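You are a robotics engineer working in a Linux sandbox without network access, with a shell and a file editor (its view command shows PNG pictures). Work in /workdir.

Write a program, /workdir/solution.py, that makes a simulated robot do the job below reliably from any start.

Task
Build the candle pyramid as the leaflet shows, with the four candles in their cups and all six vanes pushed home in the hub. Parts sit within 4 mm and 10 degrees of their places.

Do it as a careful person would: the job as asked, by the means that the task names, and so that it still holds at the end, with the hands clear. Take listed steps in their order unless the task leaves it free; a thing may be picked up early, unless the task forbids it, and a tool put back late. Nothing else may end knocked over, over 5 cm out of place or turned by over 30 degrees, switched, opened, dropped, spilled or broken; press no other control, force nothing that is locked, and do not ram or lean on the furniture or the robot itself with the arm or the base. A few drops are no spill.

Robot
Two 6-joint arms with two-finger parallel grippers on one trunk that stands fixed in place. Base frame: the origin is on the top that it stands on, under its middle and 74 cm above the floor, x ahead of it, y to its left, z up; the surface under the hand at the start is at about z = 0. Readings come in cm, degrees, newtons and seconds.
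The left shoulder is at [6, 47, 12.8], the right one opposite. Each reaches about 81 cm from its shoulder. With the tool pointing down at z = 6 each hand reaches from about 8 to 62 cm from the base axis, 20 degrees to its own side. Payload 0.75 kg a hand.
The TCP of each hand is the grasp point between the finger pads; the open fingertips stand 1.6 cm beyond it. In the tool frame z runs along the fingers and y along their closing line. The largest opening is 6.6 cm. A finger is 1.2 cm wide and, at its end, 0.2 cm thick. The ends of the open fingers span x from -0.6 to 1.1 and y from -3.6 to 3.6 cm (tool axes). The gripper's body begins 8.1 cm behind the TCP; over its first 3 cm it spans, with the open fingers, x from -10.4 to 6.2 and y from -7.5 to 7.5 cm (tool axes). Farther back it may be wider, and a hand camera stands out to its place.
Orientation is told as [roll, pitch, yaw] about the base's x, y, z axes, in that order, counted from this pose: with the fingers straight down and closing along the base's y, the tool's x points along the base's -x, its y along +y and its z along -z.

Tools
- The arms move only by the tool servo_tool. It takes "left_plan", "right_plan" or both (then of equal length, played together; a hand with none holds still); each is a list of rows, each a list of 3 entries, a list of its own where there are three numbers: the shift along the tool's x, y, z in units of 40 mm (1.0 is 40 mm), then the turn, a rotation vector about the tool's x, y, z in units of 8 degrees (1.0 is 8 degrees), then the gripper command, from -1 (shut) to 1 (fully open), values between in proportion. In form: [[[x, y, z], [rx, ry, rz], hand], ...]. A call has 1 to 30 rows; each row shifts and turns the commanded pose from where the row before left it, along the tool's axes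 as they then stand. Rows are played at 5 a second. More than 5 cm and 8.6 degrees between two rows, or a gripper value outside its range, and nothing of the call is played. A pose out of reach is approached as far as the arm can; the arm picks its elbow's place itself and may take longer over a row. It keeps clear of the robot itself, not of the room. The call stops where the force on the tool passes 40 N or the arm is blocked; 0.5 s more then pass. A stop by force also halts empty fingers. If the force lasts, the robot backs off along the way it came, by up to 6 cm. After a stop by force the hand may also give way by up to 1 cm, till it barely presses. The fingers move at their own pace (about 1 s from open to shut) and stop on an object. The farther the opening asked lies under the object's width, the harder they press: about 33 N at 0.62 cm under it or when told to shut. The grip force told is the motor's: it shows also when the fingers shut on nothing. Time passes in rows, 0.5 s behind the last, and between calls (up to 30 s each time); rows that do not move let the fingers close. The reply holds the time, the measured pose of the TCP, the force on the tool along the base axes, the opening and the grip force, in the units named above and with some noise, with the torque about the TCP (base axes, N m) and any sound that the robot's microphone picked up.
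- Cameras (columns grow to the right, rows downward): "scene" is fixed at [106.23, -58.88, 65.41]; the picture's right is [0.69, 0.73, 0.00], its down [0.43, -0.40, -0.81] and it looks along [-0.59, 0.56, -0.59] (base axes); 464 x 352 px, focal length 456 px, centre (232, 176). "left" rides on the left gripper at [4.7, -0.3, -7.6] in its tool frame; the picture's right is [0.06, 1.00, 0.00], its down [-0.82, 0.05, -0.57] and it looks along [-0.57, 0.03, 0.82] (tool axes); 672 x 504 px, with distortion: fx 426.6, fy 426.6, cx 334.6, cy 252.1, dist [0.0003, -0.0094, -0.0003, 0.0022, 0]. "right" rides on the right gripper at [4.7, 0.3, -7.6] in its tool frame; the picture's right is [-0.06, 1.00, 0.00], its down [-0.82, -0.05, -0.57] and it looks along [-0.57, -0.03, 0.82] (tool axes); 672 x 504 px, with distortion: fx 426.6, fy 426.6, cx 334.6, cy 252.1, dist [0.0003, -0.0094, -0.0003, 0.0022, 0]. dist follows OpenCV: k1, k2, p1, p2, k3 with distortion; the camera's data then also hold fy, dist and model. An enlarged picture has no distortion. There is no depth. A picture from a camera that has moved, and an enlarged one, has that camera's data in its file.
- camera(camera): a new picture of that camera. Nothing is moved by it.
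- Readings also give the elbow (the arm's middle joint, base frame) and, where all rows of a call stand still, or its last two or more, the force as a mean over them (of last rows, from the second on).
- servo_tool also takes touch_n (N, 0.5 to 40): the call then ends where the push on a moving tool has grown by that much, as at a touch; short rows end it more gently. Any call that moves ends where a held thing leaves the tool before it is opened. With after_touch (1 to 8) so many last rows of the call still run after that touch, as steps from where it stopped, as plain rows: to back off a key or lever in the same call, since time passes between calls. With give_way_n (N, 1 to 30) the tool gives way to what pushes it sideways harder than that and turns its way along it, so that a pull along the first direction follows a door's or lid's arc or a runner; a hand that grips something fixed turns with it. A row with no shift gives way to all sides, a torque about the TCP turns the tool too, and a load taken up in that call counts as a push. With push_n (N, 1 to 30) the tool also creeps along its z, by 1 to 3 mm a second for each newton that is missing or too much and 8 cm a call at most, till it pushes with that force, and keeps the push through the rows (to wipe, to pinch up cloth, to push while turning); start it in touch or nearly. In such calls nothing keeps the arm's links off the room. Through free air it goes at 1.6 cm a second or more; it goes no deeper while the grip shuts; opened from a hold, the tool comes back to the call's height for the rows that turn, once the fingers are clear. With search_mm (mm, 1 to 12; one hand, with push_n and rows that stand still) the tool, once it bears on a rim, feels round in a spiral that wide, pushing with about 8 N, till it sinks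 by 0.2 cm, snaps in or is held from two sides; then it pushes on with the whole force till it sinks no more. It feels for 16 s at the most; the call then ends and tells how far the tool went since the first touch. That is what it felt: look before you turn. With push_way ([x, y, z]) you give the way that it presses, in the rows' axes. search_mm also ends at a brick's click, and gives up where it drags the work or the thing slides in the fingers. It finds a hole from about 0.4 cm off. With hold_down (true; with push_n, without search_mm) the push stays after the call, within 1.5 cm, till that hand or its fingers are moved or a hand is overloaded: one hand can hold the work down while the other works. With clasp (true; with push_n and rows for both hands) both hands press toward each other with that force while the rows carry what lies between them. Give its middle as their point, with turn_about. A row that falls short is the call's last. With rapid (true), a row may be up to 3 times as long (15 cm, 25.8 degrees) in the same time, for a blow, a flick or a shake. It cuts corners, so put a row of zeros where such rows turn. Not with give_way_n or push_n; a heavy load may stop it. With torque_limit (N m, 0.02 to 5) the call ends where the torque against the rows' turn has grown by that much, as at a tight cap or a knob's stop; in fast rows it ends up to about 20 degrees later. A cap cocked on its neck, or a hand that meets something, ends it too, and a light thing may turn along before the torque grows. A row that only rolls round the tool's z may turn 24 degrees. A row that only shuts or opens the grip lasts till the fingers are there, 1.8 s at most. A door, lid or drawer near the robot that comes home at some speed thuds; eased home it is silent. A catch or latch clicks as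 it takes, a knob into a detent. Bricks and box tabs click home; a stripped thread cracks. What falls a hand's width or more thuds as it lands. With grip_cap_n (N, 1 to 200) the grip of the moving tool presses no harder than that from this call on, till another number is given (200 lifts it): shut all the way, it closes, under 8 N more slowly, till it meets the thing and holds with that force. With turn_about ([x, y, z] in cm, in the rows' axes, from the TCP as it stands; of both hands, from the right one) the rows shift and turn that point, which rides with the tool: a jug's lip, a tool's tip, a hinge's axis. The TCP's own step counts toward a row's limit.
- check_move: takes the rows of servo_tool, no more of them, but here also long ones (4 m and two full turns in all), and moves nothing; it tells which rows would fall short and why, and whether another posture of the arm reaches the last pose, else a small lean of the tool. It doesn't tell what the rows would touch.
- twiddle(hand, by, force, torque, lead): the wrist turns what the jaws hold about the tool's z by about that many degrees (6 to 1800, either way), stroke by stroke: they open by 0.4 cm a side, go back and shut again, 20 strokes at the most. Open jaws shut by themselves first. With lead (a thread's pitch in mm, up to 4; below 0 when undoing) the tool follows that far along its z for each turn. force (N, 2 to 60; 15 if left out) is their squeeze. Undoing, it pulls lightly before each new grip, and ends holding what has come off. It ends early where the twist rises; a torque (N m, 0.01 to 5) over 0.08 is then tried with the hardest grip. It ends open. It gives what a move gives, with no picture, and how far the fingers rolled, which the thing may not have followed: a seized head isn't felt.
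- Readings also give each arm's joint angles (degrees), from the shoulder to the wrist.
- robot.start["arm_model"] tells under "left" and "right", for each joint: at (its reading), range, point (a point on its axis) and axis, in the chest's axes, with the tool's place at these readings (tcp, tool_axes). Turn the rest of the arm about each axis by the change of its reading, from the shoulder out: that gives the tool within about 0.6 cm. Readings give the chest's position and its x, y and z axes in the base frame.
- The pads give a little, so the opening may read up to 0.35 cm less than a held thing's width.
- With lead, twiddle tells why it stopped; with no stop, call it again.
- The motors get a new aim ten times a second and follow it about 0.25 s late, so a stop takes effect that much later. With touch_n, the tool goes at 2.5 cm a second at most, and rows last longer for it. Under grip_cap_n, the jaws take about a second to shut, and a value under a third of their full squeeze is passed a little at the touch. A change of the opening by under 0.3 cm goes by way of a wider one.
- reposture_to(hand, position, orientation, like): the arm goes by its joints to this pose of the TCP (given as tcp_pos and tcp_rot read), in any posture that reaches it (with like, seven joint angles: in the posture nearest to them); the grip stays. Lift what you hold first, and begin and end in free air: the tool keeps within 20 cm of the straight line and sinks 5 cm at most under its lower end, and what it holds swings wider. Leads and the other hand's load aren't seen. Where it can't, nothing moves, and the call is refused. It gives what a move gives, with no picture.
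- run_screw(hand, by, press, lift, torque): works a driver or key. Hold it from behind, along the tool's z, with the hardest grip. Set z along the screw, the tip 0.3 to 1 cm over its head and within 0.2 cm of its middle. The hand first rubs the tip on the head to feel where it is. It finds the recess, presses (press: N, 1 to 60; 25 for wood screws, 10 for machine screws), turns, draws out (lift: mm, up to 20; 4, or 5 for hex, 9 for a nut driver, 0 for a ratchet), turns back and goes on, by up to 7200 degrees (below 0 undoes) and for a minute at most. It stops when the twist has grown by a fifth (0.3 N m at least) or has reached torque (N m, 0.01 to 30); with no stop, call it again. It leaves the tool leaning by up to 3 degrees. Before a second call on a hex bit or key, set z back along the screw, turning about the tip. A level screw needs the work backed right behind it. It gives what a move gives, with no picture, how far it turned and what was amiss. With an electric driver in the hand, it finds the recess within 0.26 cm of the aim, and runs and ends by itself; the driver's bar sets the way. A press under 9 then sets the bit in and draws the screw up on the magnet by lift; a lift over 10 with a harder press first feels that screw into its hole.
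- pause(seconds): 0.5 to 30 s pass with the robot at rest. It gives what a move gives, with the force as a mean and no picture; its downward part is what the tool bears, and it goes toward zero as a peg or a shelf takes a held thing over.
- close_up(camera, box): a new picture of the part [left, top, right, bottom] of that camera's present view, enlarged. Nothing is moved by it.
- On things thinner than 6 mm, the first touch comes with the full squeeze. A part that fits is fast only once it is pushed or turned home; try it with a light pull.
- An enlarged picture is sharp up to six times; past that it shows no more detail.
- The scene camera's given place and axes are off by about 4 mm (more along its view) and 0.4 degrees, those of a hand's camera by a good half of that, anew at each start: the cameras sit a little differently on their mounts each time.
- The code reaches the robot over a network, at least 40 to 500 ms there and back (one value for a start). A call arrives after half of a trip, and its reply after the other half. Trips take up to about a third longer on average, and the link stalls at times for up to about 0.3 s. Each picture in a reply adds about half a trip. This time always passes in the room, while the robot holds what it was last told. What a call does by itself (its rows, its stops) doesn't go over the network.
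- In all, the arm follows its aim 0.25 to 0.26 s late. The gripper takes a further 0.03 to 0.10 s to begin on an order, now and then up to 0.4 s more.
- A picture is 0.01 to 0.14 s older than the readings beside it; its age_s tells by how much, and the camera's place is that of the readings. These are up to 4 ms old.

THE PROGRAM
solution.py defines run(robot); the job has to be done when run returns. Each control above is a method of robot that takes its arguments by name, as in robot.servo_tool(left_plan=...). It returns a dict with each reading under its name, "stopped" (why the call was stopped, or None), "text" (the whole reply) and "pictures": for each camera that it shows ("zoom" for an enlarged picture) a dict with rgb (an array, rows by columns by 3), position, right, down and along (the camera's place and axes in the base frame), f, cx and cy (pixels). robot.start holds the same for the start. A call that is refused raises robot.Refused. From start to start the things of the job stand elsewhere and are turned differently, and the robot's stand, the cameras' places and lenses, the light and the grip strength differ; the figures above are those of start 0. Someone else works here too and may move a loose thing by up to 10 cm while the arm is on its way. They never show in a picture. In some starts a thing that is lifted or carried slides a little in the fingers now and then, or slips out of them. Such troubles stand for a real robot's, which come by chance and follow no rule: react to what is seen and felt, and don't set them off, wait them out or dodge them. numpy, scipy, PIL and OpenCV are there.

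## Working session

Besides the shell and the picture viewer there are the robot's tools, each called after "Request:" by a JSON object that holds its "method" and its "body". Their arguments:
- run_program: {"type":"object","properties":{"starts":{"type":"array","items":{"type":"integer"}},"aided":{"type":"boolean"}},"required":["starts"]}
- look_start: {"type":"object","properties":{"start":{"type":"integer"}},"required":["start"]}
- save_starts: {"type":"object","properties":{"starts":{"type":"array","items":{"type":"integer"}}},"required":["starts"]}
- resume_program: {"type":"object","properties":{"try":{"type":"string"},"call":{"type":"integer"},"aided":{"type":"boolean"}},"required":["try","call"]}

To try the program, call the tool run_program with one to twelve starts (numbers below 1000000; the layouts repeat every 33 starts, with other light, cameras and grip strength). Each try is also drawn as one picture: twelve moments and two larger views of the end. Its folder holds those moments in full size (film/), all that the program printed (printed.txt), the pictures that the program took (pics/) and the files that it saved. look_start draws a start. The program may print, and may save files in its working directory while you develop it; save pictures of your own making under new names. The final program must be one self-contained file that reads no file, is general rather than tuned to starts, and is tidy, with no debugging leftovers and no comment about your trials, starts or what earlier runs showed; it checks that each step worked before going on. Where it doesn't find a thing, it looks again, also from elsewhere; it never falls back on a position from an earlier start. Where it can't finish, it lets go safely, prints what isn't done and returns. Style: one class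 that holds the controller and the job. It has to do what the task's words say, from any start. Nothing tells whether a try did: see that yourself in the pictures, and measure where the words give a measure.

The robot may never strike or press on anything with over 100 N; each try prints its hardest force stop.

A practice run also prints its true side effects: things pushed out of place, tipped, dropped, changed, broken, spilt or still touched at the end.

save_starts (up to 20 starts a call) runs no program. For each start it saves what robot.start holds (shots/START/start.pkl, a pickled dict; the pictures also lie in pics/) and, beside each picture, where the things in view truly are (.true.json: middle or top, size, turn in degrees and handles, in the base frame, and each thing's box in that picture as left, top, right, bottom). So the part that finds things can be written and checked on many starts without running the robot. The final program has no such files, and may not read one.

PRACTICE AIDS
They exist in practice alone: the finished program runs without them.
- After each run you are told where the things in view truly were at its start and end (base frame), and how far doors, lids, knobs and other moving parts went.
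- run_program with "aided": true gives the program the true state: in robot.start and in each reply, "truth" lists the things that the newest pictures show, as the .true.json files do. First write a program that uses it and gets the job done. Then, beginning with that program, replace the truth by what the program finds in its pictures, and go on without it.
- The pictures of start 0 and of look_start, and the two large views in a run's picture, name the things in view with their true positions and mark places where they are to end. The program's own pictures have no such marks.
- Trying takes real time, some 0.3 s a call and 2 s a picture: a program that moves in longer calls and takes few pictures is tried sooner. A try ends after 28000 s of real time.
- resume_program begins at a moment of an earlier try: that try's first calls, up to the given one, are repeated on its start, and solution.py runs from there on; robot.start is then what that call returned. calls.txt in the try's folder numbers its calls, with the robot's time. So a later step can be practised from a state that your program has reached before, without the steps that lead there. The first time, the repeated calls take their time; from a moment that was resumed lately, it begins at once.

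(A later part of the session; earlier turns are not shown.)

```bash
cd /workdir; cat src/a_geom.py src/a_kin.py src/a_parts.py
```

```text
"""Builds the candle pyramid of the leaflet with two soft arms and three cameras.

Lengths are in cm, angles in degrees unless a name says otherwise. A pose is a 4 x 4 matrix.
"""
import heapq
from functools import lru_cache
from types import SimpleNamespace

import cv2
import numpy as np

cv2.setNumThreads(1)
norm = np.linalg.norm
EX, EY, EZ = np.eye(3)


class Record(SimpleNamespace):
    """Named values, told apart by identity."""
    __eq__, __ne__, __hash__ = object.__eq__, object.__ne__, object.__hash__


# ---------------------------------------------------------------- poses

def turn(axis, degrees):
    return cv2.Rodrigues(np.asarray(axis, float) * np.radians(degrees))[0]


def pose(rotation=None, place=(0, 0, 0)):
    T = np.eye(4)
    if rotation is not None:
        T[:3, :3] = rotation
    T[:3, 3] = place
    return T


def shift(x=0., y=0., z=0.):
    return pose(None, (x, y, z))


def spin(axis, degrees):
    return pose(turn(axis, degrees))


def inverse(T):
    return pose(T[:3, :3].T, -T[:3, :3].T @ T[:3, 3])


def carry(T, points):
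    return np.asarray(points, float) @ T[:3, :3].T + T[:3, 3]


def rotation_vector(R):
    """In radians."""
    return cv2.Rodrigues(np.ascontiguousarray(R[:3, :3]))[0].ravel()


def nudge(twist):
    """The pose of a small shift (cm) and turn (radians)."""
    return pose(cv2.Rodrigues(np.asarray(twist[3:], float))[0], twist[:3])


def offset(A, B):
    """The nudge that leads from one pose to another."""
    step = inverse(A) @ B
    return np.r_[step[:3, 3], rotation_vector(step)]


def unit(v):
    return v / np.maximum(norm(v, axis=-1, keepdims=True), 1e-12)


def cross(a, b):
    return a[..., [1, 2, 0]] * b[..., [2, 0, 1]] - a[..., [2, 0, 1]] * b[..., [1, 2, 0]]


def twists(T):
    """Maps a small shift and turn in T's own axes to a twist about the base's origin."""
    R = T[:3, :3]
    A = np.zeros((6, 6))
    A[:3, :3] = A[3:, 3:] = R
    A[:3, 3:] = cross(T[:3, 3], R.T).T
    return A


def spread(shifts, turns):
    """The covariance of shifts and turns with these standard deviations."""
    return np.diag(np.r_[np.broadcast_to(shifts, 3), np.radians(np.broadcast_to(turns, 3))] ** 2)


def angle_between(a, b):
    return float(np.degrees(np.arccos(np.clip(unit(a) @ unit(b), -1, 1))))


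def heading(v):
    return float(np.degrees(np.arctan2(v[1], v[0])))


def wrap(degrees, period=360.):
    return (degrees + period / 2) % period - period / 2


def aim(azimuth, pitch, roll=0.):
    """Tool axes for fingers that point to this azimuth, this far below level; at roll 0 the camera is below."""
    return turn(EZ, azimuth) @ turn(EY, 90 + pitch) @ turn(EZ, roll)


# ---------------------------------------------------------------- solids

PALE, RED, BRASS, WAX, DARK, WHITE, GREEN, BLACK, BOARD = range(9)
UNSEEN = -1


def loft(rings, material, at=None, creases=True, caps=(True, True), turned=False):
    """A solid through a stack of counter-clockwise rings: its edges, faces, convex slices and bounding box."""
    rings, at = np.asarray(rings, float), np.eye(4) if at is None else at
    low, high = rings.min((0, 1)), rings.max((0, 1))
    half = (high - low) / 2
    box = inverse(at @ shift(*(low + half))), np.r_[0, 0, half[2], half[0]] if turned else np.r_[half, 0]
    rings = carry(at, rings)
    count, sides = rings.shape[:2]
    following = np.roll(rings, -1, 1)
    walls = cross(following[1:] - rings[:-1], rings[1:] - following[:-1])
    areas = norm(walls, axis=2) / 2
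    walls = unit(walls)
    ups = unit(cross(rings, following).sum(1))
    around = np.concatenate([np.tile(-ups[:1, None], (1, sides, 1)), walls, np.tile(ups[-1:, None], (1, sides, 1))])
    used = slice(0 if caps[0] else 1, count if caps[1] else count - 1)
    edges = np.concatenate([
        np.stack([rings, following, around[:-1], around[1:]], 2)[used].reshape(-1, 4, 3),
        np.stack([rings[:-1], rings[1:], np.roll(walls, 1, 1), walls], 2).transpose(1, 0, 2, 3).reshape(-1, 4, 3)])
    sharp = creases & ((edges[:, 2] * edges[:, 3]).sum(1) < 0.83)
    faces = [(np.stack([rings[:-1], following[:-1], following[1:], rings[1:]], 2).reshape(-1, 4, 3),
              walls.reshape(-1, 3), areas.ravel())]
    for end, sign in ((0, -1), (-1, 1)):
        if caps[end]:
            middle = np.tile(rings[end].mean(0), (sides, 1))
            faces.append((np.stack([rings[end], following[end], middle, middle], 1), np.tile(sign * ups[end], (sides, 1)),
                          norm(cross(rings[end] - middle, following[end] - middle), axis=1) / 2))
    slices = []
    for k in range(count - 1):
        if (rings[k + 1].mean(0) - rings[k].mean(0)) @ ups[k] > 0.02:
            pick = np.linspace(0, sides, 12, endpoint=False).astype(int)
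            normals = np.concatenate([walls[k, pick], [-ups[k], ups[k + 1]]])
            through = np.concatenate([rings[k, pick], [rings[k, 0], rings[k + 1, 0]]])
            corners = rings[k:k + 2].reshape(-1, 3)
            slices.append((normals, (normals * through).sum(1), corners.mean(0),
                           norm(corners - corners.mean(0), axis=1).max()))
    return Record(edges=edges, sharp=sharp, faces=[np.concatenate(f) for f in zip(*faces)], slices=slices,
                  material=material, corners=rings.reshape(-1, 3), box=box)


def lathe(profile, material, at=None, sides=24, **options):
    """A turned solid; the profile's (radius, height) pairs run up its outside and down into a bore."""
    angles = np.arange(sides) * 2 * np.pi / sides
    rings = np.array([np.stack([r * np.cos(angles), r * np.sin(angles), np.full(sides, z)], 1) for r, z in profile])
    return loft(rings, material, at, turned=True, **options)


def rectangle(x0, x1, y0, y1, z):
    return [(x0, y0, z), (x1, y0, z), (x1, y1, z), (x0, y1, z)]


def block(xs, ys, zs, material, at=None, bevel=0.):
    if bevel:
        (x0, x1), (y0, y1), b = xs, ys, bevel
        rings = [[(x0 + b + i, y0 + i, z), (x1 - b - i, y0 + i, z), (x1 - i, y0 + b + i, z), (x1 - i, y1 - b - i, z),
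                  (x1 - b - i, y1 - i, z), (x0 + b + i, y1 - i, z), (x0 + i, y1 - b - i, z), (x0 + i, y0 + b + i, z)]
                 for z, i in ((zs[0], b), (zs[0] + b, 0), (zs[1] - b, 0), (zs[1], b))]
    else:
        rings = [rectangle(*xs, *ys, z) for z in zs]
    return loft(rings, material, at, creases=not bevel)


def bore(profile, at=None, sides=24):
    """The rims of a hole in a face, from its mouth inward."""
    (r, z), (_, depth) = profile[0], profile[-1]
    solid = lathe([(r + .05, z)] + profile + [(profile[-1][0], depth - .1)], UNSEEN, at, sides, caps=(False, False))
    rims = len(profile) * sides
    solid.edges, solid.sharp = solid.edges[:rims], np.ones(rims, bool)
    return solid


def shape(solids, dots=260):
    """Joins solids into a model: edges to fit, coloured dots on its skin, slices that hide things."""
    quads, normals, areas = (np.concatenate([s.faces[k] for s in solids]) for k in range(3))
    materials = np.concatenate([np.full(len(s.faces[2]), s.material) for s in solids])
    share = areas * (materials != UNSEEN) * np.where(np.isin(materials, (RED, GREEN)), 3, 1)
    random = np.random.default_rng(0)
    pick = np.searchsorted(np.cumsum(share), (np.arange(dots) + .5) / dots * share.sum())
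    a, b = random.uniform(.12, .88, (2, dots, 1))
    q = quads[pick]
    slices = [np.array(column) for column in zip(*[piece for s in solids for piece in s.slices])]
    corners = np.concatenate([s.corners for s in solids])
    middle = (corners.min(0) + corners.max(0)) / 2
    frames, sizes = (np.array(column) for column in zip(*[s.box for s in solids if s.material != UNSEEN]))
    return Record(edges=np.concatenate([s.edges for s in solids]), sharp=np.concatenate([s.sharp for s in solids]),
                  edge_material=np.concatenate([np.full(len(s.edges), s.material) for s in solids]),
                  dots=(q[:, 0] * (1 - a) + q[:, 1] * a) * (1 - b * b) + (q[:, 3] * (1 - a) + q[:, 2] * a) * b * b,
                  dot_normals=normals[pick], dot_material=materials[pick], corners=corners,
                  planes=slices[0], levels=slices[1], centres=slices[2], radii=slices[3],
                  box_frames=frames, box_sizes=sizes, middle=middle, radius=norm(corners - middle, axis=1).max())


def joined(placed):
    """One model to fit, made of (model, pose) pairs."""
    def both(points, normals):
        return [np.concatenate([carry(T, points(m)) for m, T in placed]),
                np.concatenate([normals(m) @ T[:3, :3].T for m, T in placed])]
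    model = gather_slices(placed, everything=True)
    model.edges = np.concatenate(both(lambda m: m.edges[:, :2], lambda m: m.edges[:, 2:]), 1)
    model.dots, model.dot_normals = both(lambda m: m.dots, lambda m: m.dot_normals)
    for name in ('sharp', 'edge_material', 'dot_material'):
        setattr(model, name, np.concatenate([getattr(m, name) for m, _ in placed]))
    model.corners = np.concatenate([carry(T, m.corners) for m, T in placed])
    model.middle = model.corners.mean(0)
    model.radius = norm(model.corners - model.middle, axis=1).max()
    return model


def boxes(placed):
    """The rounded boxes that bound (model, pose) pairs."""
    frames = np.concatenate([m.box_frames @ inverse(T) for m, T in placed])
    sizes = np.concatenate([m.box_sizes for m, _ in placed])
    middles = -np.einsum('nji,nj->ni', frames[:, :3, :3], frames[:, :3, 3])
    halves = np.einsum('nji,nj->ni', np.abs(frames[:, :3, :3]), sizes[:, :3] + sizes[:, 3:] * (1, 1, 0))
    return Record(frames=frames, sizes=sizes, lows=middles - halves, highs=middles + halves)


def box_distances(frames, sizes, points):
    """How far each point is from each rounded box; below zero inside it."""
    local = np.abs(frames[:, :3, :3] @ points.T + frames[:, :3, 3:]) - sizes[:, :3, None]
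    x, y, z = local[:, 0], local[:, 1], local[:, 2]
    flat = np.sqrt(np.maximum(x, 0) ** 2 + np.maximum(y, 0) ** 2) + np.minimum(np.maximum(x, y), 0) - sizes[:, 3:]
    return np.sqrt(np.maximum(flat, 0) ** 2 + np.maximum(z, 0) ** 2) + np.minimum(np.maximum(flat, z), 0)


def distances(bounds, points, far=5.):
    """How far each point is from the nearest box, up to far."""
    low, high = points.min(0) - far, points.max(0) + far
    near = ((bounds.lows < high) & (bounds.highs > low)).all(1)
    return box_distances(bounds.frames[near], bounds.sizes[near], points).min(0, initial=far)


# ---------------------------------------------------------------- the arm's joints

UPPER_ARM, ELBOW_OFFSET, FOREARM, HAND_LENGTH = 30., 5.955, 30., 19.97
JOINT_LOW = np.array([-130, -70, 23, -140, 12, -168.])
JOINT_HIGH = np.array([130, 66, 150, 140, 120, 168.])
JOINT_COMFORT = np.array([10, 8, 25, 20, 22, 12.])
STIFFNESS = np.array([43, 175, 200, 10, 40, 10.])  # N m for a radian
FRICTION = np.array([.13, .63, .42, .15, .17, .2])  # how far a moving joint trails its command
SAG = np.array([0, .5, .48, 0, .15, 0])
JOINT_AXES = (2, 1, 1, 2, 1, 2)
JOINT_OFFSETS = np.array([(0, 0, 0), (0, 0, 0), (ELBOW_OFFSET, 0, UPPER_ARM), (0, 0, FOREARM), (0, 0, 0), (0, 0, 0)])


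def joint_frames(shoulder, q):
    """The frames after each of the six joints and the tool's, for one posture or a stack of them."""
    q = np.radians(q)
    frames, T = [], shift(*shoulder)
    for k, (axis, offset) in enumerate(zip(JOINT_AXES, JOINT_OFFSETS)):
        a, b = (axis + 1) % 3, (axis + 2) % 3
        step = np.tile(shift(*offset), q.shape[:-1] + (1, 1))
        step[..., a, a] = step[..., b, b] = np.cos(q[..., k])
        step[..., b, a] = np.sin(q[..., k])
        step[..., a, b] = -step[..., b, a]
        T = T @ step
        frames.append(T)
    return frames + [T @ shift(z=HAND_LENGTH)]


def tool_pose(shoulder, q):
    return joint_frames(shoulder, q)[-1]


def joint_twists(frames):
    """The tool's twist for one radian of each joint, as columns."""
    axes = np.array([T[:3, axis] for T, axis in zip(frames, JOINT_AXES)])
    return np.concatenate([cross(np.array([T[:3, 3] for T in frames[:6]]), axes), axes], 1).T


def joint_angles(shoulder, T):
    """The joints for one tool pose or a stack of them, elbow up and wrist bent down; NaN out of reach."""
    x, y, z = np.moveaxis(T[..., :3, 3] - HAND_LENGTH * T[..., :3, 2] - shoulder, -1, 0)
    upper, reach = np.hypot(UPPER_ARM, ELBOW_OFFSET), np.sqrt(x * x + y * y + z * z)
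    reach = np.where((reach > 12) & (reach < upper + FOREARM), reach, np.nan)
    lean = np.arctan2(ELBOW_OFFSET, UPPER_ARM)
    waist = np.arctan2(y, x)
    lift = np.arctan2(np.hypot(x, y), z) - lean - np.arccos((reach ** 2 + upper ** 2 - FOREARM ** 2) / (2 * upper * reach))
    elbow = lean + np.arccos((reach ** 2 - upper ** 2 - FOREARM ** 2) / (2 * upper * FOREARM))
    c1, s1, c2, s2 = (f(angle)[..., None] for angle in (waist, lift + elbow) for f in (np.cos, np.sin))
    ahead, side = c1 * T[..., 0, :3] + s1 * T[..., 1, :3], c1 * T[..., 1, :3] - s1 * T[..., 0, :3]
    under, along = c2 * ahead - s2 * T[..., 2, :3], s2 * ahead + c2 * T[..., 2, :3]
    roll, twist = np.arctan2(side[..., 2], under[..., 2]), np.arctan2(along[..., 1], -along[..., 0])
    return np.degrees(np.stack([waist, lift, elbow, roll, np.arccos(np.clip(along[..., 2], -1, 1)), twist], -1))


def strain(q):
    """How awkward postures are: near full stretch, a straight wrist or a joint's end. Infinite beyond those."""
    room = np.minimum(q - JOINT_LOW, JOINT_HIGH - q)
    cost = (np.maximum(1 - room / JOINT_COMFORT, 0) ** 2).sum(-1) * 3 + (q[..., 3] / 90) ** 2 + (q[..., 5] / 250) ** 2
    return np.where((room > 0).all(-1), cost, np.inf)


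def lag(q, way):
    """How far joints that have moved this way rest from their commands: below for weight, behind for friction."""
    lever = np.sin(np.radians(q[1] + 11)) * np.eye(6)[1]
    return SAG + .88 * lever - way * (FRICTION + .3 * lever)


def travel(change):
    """About how far the hand's parts go with a change of the joints."""
    return norm(np.radians(change) * (60, 60, 45, 16, 22, 12))


def read_pose(reply, hand):
    roll, pitch, yaw = reply[hand + '_tcp_rot']
    return pose(turn(EZ, yaw) @ turn(EY, pitch) @ turn(EX, roll) @ np.diag([-1., 1, -1]), reply[hand + '_tcp_pos'])


def told_turn(T):
    """Roll, pitch and yaw as the readings tell them."""
    R = T[:3, :3] @ np.diag([-1., 1, -1])
    return [heading((R[2, 2], R[2, 1])), float(np.degrees(-np.arcsin(R[2, 0]))), heading(R[:, 0])]


def read_joints(reply, hand):
    """The six joint angles, the left arm's counted the same way round as the right arm's."""
    mirror = -1 if hand == 'left' else 1
    return np.array(reply[hand + '_joint angles'], float)[[0, 1, 3, 4, 5, 6]] * [mirror, 1, 1, mirror, 1, mirror]


# ---------------------------------------------------------------- the things of the job

BOARD_TOP, TABLE_EDGE = 1.4, 20.
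WORK_PLACE = np.array([(x, y, z) for x in (-26, 23) for y in (-50, 50) for z in (0, 8)])
POST_X, CUP_XY, POST_LENGTH, SHAFT_LENGTH, TENON = 6.2, 4.667, 13.7, 17., 1.3
CUPS = [(x * CUP_XY, y * CUP_XY) for x in (-1, 1) for y in (-1, 1)]
HOLDERS = [(-11.15, y) for y in (-36.1, -31.3, -26.5, -21.7)]
SOCKETS = [spin(EZ, 60 * k) @ shift(2.8, 0, 3.6) @ spin(EY, -8) @ spin(EX, 30) for k in range(6)]
WIDEST = 6.6
GRIP_FORCE = {'candle': 14}
FINGER = (-.11, .85, .02, .14, 1.72), (-2.3, 2, .67, 2.67, -4)  # its x and y from..to, at its tip's z and its root's
KNUCKLE = (-2.8, 2.8), (.75, 2.7), (-6.9, -4)
PALM = [((-2.7, 3.2), (-7.5, 7.5), (-9.8, -6.9)), ((-3.3, 1.9), (-2.2, 2.2), (-14.5, -9.8)),
        ((-2.8, 2.8), (-3, 3), (-23, -14.5)), ((3.2, 6.3), (-1.2, 1.2), (-9.2, -7.1)),
        ((-10.6, -5.6), (-2.2, 2.2), (-12.3, -7.7)), ((-7, -3.3), (-1.5, 1.5), (-14.5, -11.5))]


def tube(radius, heights, mouth, hole, material, at=None):
    """An upright tube with a chamfered mouth."""
    low, high = heights
    return lathe([(radius, low), (radius, high), (mouth, high), (hole, high + hole - mouth), (hole, low)],
                 material, at, caps=(True, False))


def foot_model():
    solids = [lathe([(8.68, .2), (8.68, .5), (8.3, 1.6)], DARK, sides=64), tube(.89, (0, 2.6), .56, .45, BRASS)]
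    solids += [tube(1.1, (1.6, 3), .63, .52, PALE, shift(x)) for x in (-POST_X, POST_X)]
    for x, y in CUPS:
        solids += [tube(1.05, (1.65, 3), .85, .75, BRASS, shift(x, y)), bore([(1.5, 1.65)], shift(x, y))]
    return shape(solids)


def turntable_model():
    tiers = [(1.02, 2), (.6, 2.73)], [(.8, 2.73), (.5, 3.44)], [(.61, 3.44), (.18, 4.8)]
    return shape([lathe([(4, 0), (4, 1)], PALE, sides=48), lathe([(4, 1), (4, 1.4)], WHITE, sides=48),
                  tube(.89, (1.4, 4.4), .65, .45, RED)]
                 + [lathe(tier, GREEN, shift(x)) for x in (-2.8, 2.8) for tier in tiers])


def post_model():
    half = [(.48, 3.06), (.78, 4.7), (.56, 6.21)]
    turned = half + [(.85, POST_LENGTH / 2)] + [(r, POST_LENGTH - z) for r, z in half[::-1]]
    solids = [lathe(turned, PALE, creases=False, caps=(False, False))]
    for end in (np.eye(4), shift(z=POST_LENGTH) @ spin(EX, 180)):
        solids += [lathe([(.4, 0), (.5, .1), (.5, TENON)], PALE, end, creases=False),
                   block((-.79, .79), (-.79, .79), (TENON, 3.06), RED, end, bevel=.07)]
    return shape(solids)


def yoke_model():
    holes = [bore([(r, 1.2)], face @ shift(x)) for x, r in ((-POST_X, .55), (0, .44), (POST_X, .55))
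             for face in (np.eye(4), shift(z=1.2) @ spin(EX, 180))]
    return shape([block((-7.8, 7.8), (-1.2, 1.2), (0, 1.2), DARK)] + holes)


def shaft_model():
    return shape([lathe([(.34, 0), (.4, .06), (.4, SHAFT_LENGTH - .06), (.34, SHAFT_LENGTH)], BRASS, creases=False)])


def candle_model():
    return shape([lathe([(.66, 0), (.69, .1), (.69, 5.53), (.46, 5.8)], WAX)])


def hub_model():
    solids = [lathe([(1.04, 0), (1.04, 2.5)], BRASS), lathe([(1.4, 2.5), (1.4, 3.7), (.75, 4)], PALE),
              lathe([(.78, 4), (.52, 4.35), (.8, 5.22), (.17, 6)], RED, creases=False)]
    for socket in SOCKETS:
        mouth = loft([rectangle(-.43 - k, .43 + k, -.63 - k, .63 + k, z) for k, z in ((.05, 0), (0, 0), (0, -.1))],
                     UNSEEN, socket @ spin(EY, 90), caps=(False, False))
        mouth.edges, mouth.sharp = mouth.edges[:4], np.ones(4, bool)
        solids += [block((-1.7, 0), (-.78, .78), (-.58, .58), PALE, socket), mouth]
    return shape(solids)


def vane_model():
    side = [(1.6, -.6), (4, -1.5), (7, -1.5), (7.48, -1.3), (7.68, -.82)]
    outline = side + [(x, -y) for x, y in side[::-1]]
    return shape([block((-TENON, 0), (-.5, .5), (-.3, .3), PALE), block((0, 1.6), (-.7, .7), (-.7, .7), RED, bevel=.085),
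                  loft([[(x, y, z) for x, y in outline] for z in (-.1, .1)], PALE)])


def board_model():
    """The board with its candle holders and the shaft's cradles; the origin is on the table under its middle."""
    solids = [block((-16.5, 16.5), (-41, 41), (0, BOARD_TOP), BOARD)]
    solids[0].slices = []  # it hides next to nothing, and so cannot hide a part that is guessed too low
    solids += [tube(1.17, (BOARD_TOP, 2.35), .82, .78, PALE, shift(*at)) for at in HOLDERS]
    solids += [block((-5.45, -2.85), (y - .5, y + .5), (BOARD_TOP, 2.6), PALE) for y in (-33.3, -20.9)]
    return shape(solids)


def stand_model():
    """The leaflet's stand; the origin is under the middle of its lower edge."""
    return shape([block((-.4, 0), (-20.5, 20.5), (0, 31.5), WHITE, spin(EY, -35))])


def finger_solids(gap):
    return [loft([rectangle(x0, x1, *sorted((side * (y0 + gap / 2), side * (y1 + gap / 2))), z)
                  for x0, x1, y0, y1, z in FINGER[::-1]], BLACK, creases=False, caps=(False, True)) for side in (-1, 1)]


@lru_cache(8)
def fingers_model(gap):
    return shape(finger_solids(gap), dots=100)


@lru_cache(32)
def gripper_model(gap):
    """Fingers, knuckles and palm, with the cameras on both sides of it."""
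    knuckles = [(KNUCKLE[0], sorted(side * np.add(KNUCKLE[1], gap / 2)), KNUCKLE[2]) for side in (-1, 1)]
    return shape(finger_solids(gap) + [block(*box, BLACK) for box in knuckles + PALM], dots=1)


TABLE_MODEL = shape([block((-90, TABLE_EDGE + 3), (-90, 90), (-10, 0), PALE)], dots=1)  # in the board's axes
UPPER_ARM_MODEL = shape([block((-3, 3), (-4.5, 4.5), (-4, UPPER_ARM + 3), BLACK)], dots=1)
FOREARM_MODEL = shape([block((-3.2, 3.2), (-3.2, 3.2), (-FOREARM - 3, 2), BLACK)], dots=1)


def skin(corners, spacing):
    """Points all over the hull of eight corners, which are given as a 2 x 2 x 2 x 3 array."""
    counts = [int(norm(np.diff(corners, axis=axis), axis=-1).max() / spacing) + 2 for axis in range(3)]
    weights = [np.linspace((1, 0), (0, 1), count) for count in counts]
    points = np.einsum('ai,bj,ck,ijkx->abcx', *weights, corners)
    outer = np.ones(counts, bool)
    outer[1:-1, 1:-1, 1:-1] = False
    return points[outer]


def box_skin(xs, ys, zs, spacing):
    return skin(np.stack(np.meshgrid(xs, ys, zs, indexing='ij'), -1), spacing)


def finger_skin(near, far, spacing):
    """Points on the finger at positive y, between two distances from its tip."""
    tip, root = np.array(FINGER)
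    sections = [tip + (root - tip) * distance / (tip[4] - root[4]) for distance in (near, far)]
    return skin(np.array([[[(s[i], s[2 + j], s[4]) for s in sections] for j in (0, 1)] for i in (0, 1)]), spacing)


# Points that stand for the gripper when it is checked against other things, and the room that each of them wants.
FINGER_POINTS = np.concatenate([finger_skin(0, 2.2, .6), finger_skin(2.9, 5.7, 1.2), box_skin(*KNUCKLE, 1.9)])
PALM_POINTS = np.concatenate([box_skin(*box, 2.3) for box in PALM])
HAND_ROOM = np.r_[np.tile(np.interp(FINGER_POINTS[:, 2], (-4, 0), (.25, .06)), 2), np.full(len(PALM_POINTS), .4)]


def inner_balls(xs, ys, zs):
    """A few balls (middle, radius) inside a box, grown by the room that the palm wants."""
    radius = min(high - low for low, high in (xs, ys, zs)) / 2
    steps = [np.linspace(low + radius, high - radius, int((high - low) / radius / 2 + .7)) for low, high in (xs, ys, zs)]
    return np.stack(np.meshgrid(*steps, radius + .35), -1).reshape(-1, 4)


HAND_BALLS = np.concatenate([inner_balls(*box) for box in PALM] + [[(x, 0, 1.72, -.05) for x in FINGER[0][:2]]])


def outline_points(model):
    return np.concatenate([model.corners[::len(model.corners) // 60 + 1], model.dots[::3]])


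def hand_points(gap):
    finger = FINGER_POINTS + (0, gap / 2, 0)
    return np.concatenate([finger, finger * (1, -1, 1), PALM_POINTS])


def kind(name, count, model, material, mark, mark_size, rests, period):
    """A kind of part: how to spot it (a mark of some material), how it usually lies, and what turn about the
    vertical brings it onto itself then."""
    return Record(name=name, count=count, model=model, material=material, mark=np.array(mark, float),
                  mark_size=mark_size, rests=rests, period=period)


UPRIGHT, LYING = np.eye(3), turn(EY, 90)
FOOT = kind('foot', 1, foot_model(), DARK, (0, 0, 1.6), 13, [UPRIGHT], 180)
TURNTABLE = kind('turntable', 1, turntable_model(), RED, (0, 0, 3.2), 1.9, [UPRIGHT], 180)
POST = kind('post', 2, post_model(), RED, (0, 0, 2.2), 1.8, [LYING], 360)
YOKE = kind('yoke', 1, yoke_model(), DARK, (0, 0, .6), 2.4, [turn(EX, a) for a in (0, 30, -30, 90)], 180)
SHAFT = kind('shaft', 1, shaft_model(), BRASS, (0, 0, SHAFT_LENGTH / 2), 1.2, [LYING], 180)
CANDLE = kind('candle', 4, candle_model(), WAX, (0, 0, 3.4), 2.2, [UPRIGHT], 1)
HUB = kind('hub', 1, hub_model(), RED, (0, 0, 5), 1.5, [UPRIGHT], 60)
VANE = kind('vane', 6, vane_model(), RED, (.8, 0, 0), 1.6, [UPRIGHT], 360)
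KINDS = FOOT, TURNTABLE, POST, YOKE, SHAFT, CANDLE, HUB, VANE

# Where the board holds parts ready, in its axes.
STORES = {'post': [shift(x, -24.75, BOARD_TOP + .8) @ spin(EX, 90) for x in (1.85, 6.85)],
          'shaft': [shift(-4.15, -18.6, 2.6) @ spin(EX, 90)],
          'candle': [shift(x, y, BOARD_TOP) for x, y in HOLDERS]}


def ground_under(points):
    """The height of the board or the table under points that are given in the board's axes."""
    return BOARD_TOP * ((np.abs(points[..., 0]) < 16.5) & (np.abs(points[..., 1]) < 41))


def can_lie(model, R):
    """Whether a thing that is turned so is near enough to lying flat or standing upright."""
    offsets = model.middle - model.corners
    stands = abs(R[2, 2]) > .97 and model.radius < 9 * np.ptp(offsets[:, 0]) / 4
    return stands or (offsets @ R[2, :3]).max() < 1.6 * offsets.max(0).min() + 1.2


def resting_poses(sort, eye, ray, R):
    """Poses (board's axes) at which a part that is turned by R lies on the board or the table, its mark on a ray."""
    poses, mark = [], R @ sort.mark
    for level in (BOARD_TOP, 0):
        T = pose(R, eye + ray * (level + mark[2] - (sort.model.corners @ R[2]).min() - eye[2]) / ray[2] - mark)
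        middle = carry(T, sort.model.middle)
        if middle[0] < TABLE_EDGE + 3 and level in ground_under(middle + [(1.2, 1.2, 0), (-1.2, -1.2, 0)]):
            poses.append(T)
    return poses


def grounded(model, T, eye):
    """The place along the line of sight at which a thing with this pose (board's axes) rests on what is under it."""
    points, ray = carry(T, np.concatenate([model.corners[::3], model.dots])), unit(T[:3, 3] - eye)
    moves = np.arange(-3, 3, .1)[:, None] * ray
    sunk = (ground_under(points + moves[:, None]) - points[:, 2] - moves[:, 2:] > .1).mean(1) > .01
    return T[:3, 3] + moves[np.argmax(sunk) - 1 if sunk.any() and not sunk[0] else len(moves) // 2]


def grip_rows(middle, width, face=np.eye(3), cost=0., angles=range(0, 360, 10), flips=(0, 180), depths=(1.5, 1., .52),
              skew=0., roll=0.):
    """Tool poses in a part's axes, before the fingers shut and after, with widths, openings and costs.

    The fingers shut along face's y and reach past middle by a depth. At a skew or a roll they turn the part."""
    variants = [(spin(EY, angle) @ spin(EZ, flip) @ shift(.09 * depth - .37, 0, depth - 1.72), room, cost + dear + tight)
                for angle in angles for flip in flips for depth, dear in zip(depths, (0, .15, .5))
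                for room, tight in ((.55, 0), (.25, .7))]
    tools, rooms, costs = (np.array(column) for column in zip(*variants))
    across = width / np.cos(np.radians(skew)) + 1.8 * np.tan(np.radians(abs(skew))) + abs(roll) / 50
    return (pose(face, middle) @ spin(EZ, skew) @ spin(EX, roll) @ tools, pose(face, middle) @ tools,
            np.full(len(tools), width), np.minimum(across + 2 * rooms, WIDEST), costs + (abs(skew) + abs(roll)) / 8)


def grip_table(seating, others=()):
    """Grips that are firm enough to seat a part, and others that only serve to move it."""
    columns = [np.concatenate(column) for column in zip(*seating, *others)]
    seats = np.arange(len(columns[0])) < sum(len(rows[0]) for rows in seating)
    return Record(**dict(zip(('poses', 'held', 'widths', 'gaps', 'costs'), columns)), seats=seats, least=1)


def round_grips(height, width, cost=0.):
    return [grip_rows((0, 0, height), width, turn(EZ, angle), cost) for angle in range(0, 180, 10)]


def spins(step):
    return np.array([spin(EZ, angle) for angle in range(0, 360, step)])


def end_for_end(length, turns):
    return np.concatenate([turns, turns @ shift(z=length) @ spin(EX, 180)])


def yoke_grips():
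    def rows(x, face, width, **options):
        return grip_rows((x, 0, .6), width, turn(EX, face), abs(x) / 4, depths=(.6, .12, -.25), **options)
    skews = [sign * angle for angle in (10, 18, 26, 33, 40, 47) for sign in (-1, 1)]
    return grip_table([rows(x, 0, 2.4, angles=range(180, 270, 5), skew=skew) for x in (-2, 0, 2) for skew in [0] + skews[:4]],
                      [rows(x, face, width, angles=range(180, 265, 5), flips=(180,), skew=skew, roll=roll)
                       for x in (0, 3, 5, 6.5) for face, width in ((0, 2.4), (90, 1.2)) for skew in [0] + skews
                       for roll in (0, -12, 12)])


FINE = range(0, 360, 5)
TURNTABLE.grips = grip_table(round_grips(3.4, 1.78))
POST.grips = grip_table([grip_rows((0, 0, POST_LENGTH - 2.2), 1.58, angles=FINE)])
YOKE.grips = yoke_grips()
SHAFT.grips = grip_table([grip_rows((0, 0, SHAFT_LENGTH - 1.1), .8, angles=FINE)])
CANDLE.grips = grip_table([grip_rows((0, 0, z), 1.38, cost=cost, angles=range(180, 280, 5), depths=(1.5, .8))
                           for z, cost in ((4.4, 0), (5.1, .3))])
HUB.grips = grip_table(round_grips(5.15, 1.55) + round_grips(1.2, 2.08, .3))
VANE.grips = grip_table([grip_rows((.95, 0, 0), 1.4, turn(EX, face), angles=FINE, depths=(.5, .2)) for face in (0, 90)])

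# The turns that bring a part onto itself, which spare the tables above their copies.
TURNTABLE.alike = HUB.alike = VANE.alike = np.eye(4)[None]
POST.alike, SHAFT.alike = end_for_end(POST_LENGTH, spins(90)), end_for_end(SHAFT_LENGTH, spins(10))
YOKE.alike, CANDLE.alike = end_for_end(1.2, spins(180)), spins(6)
```

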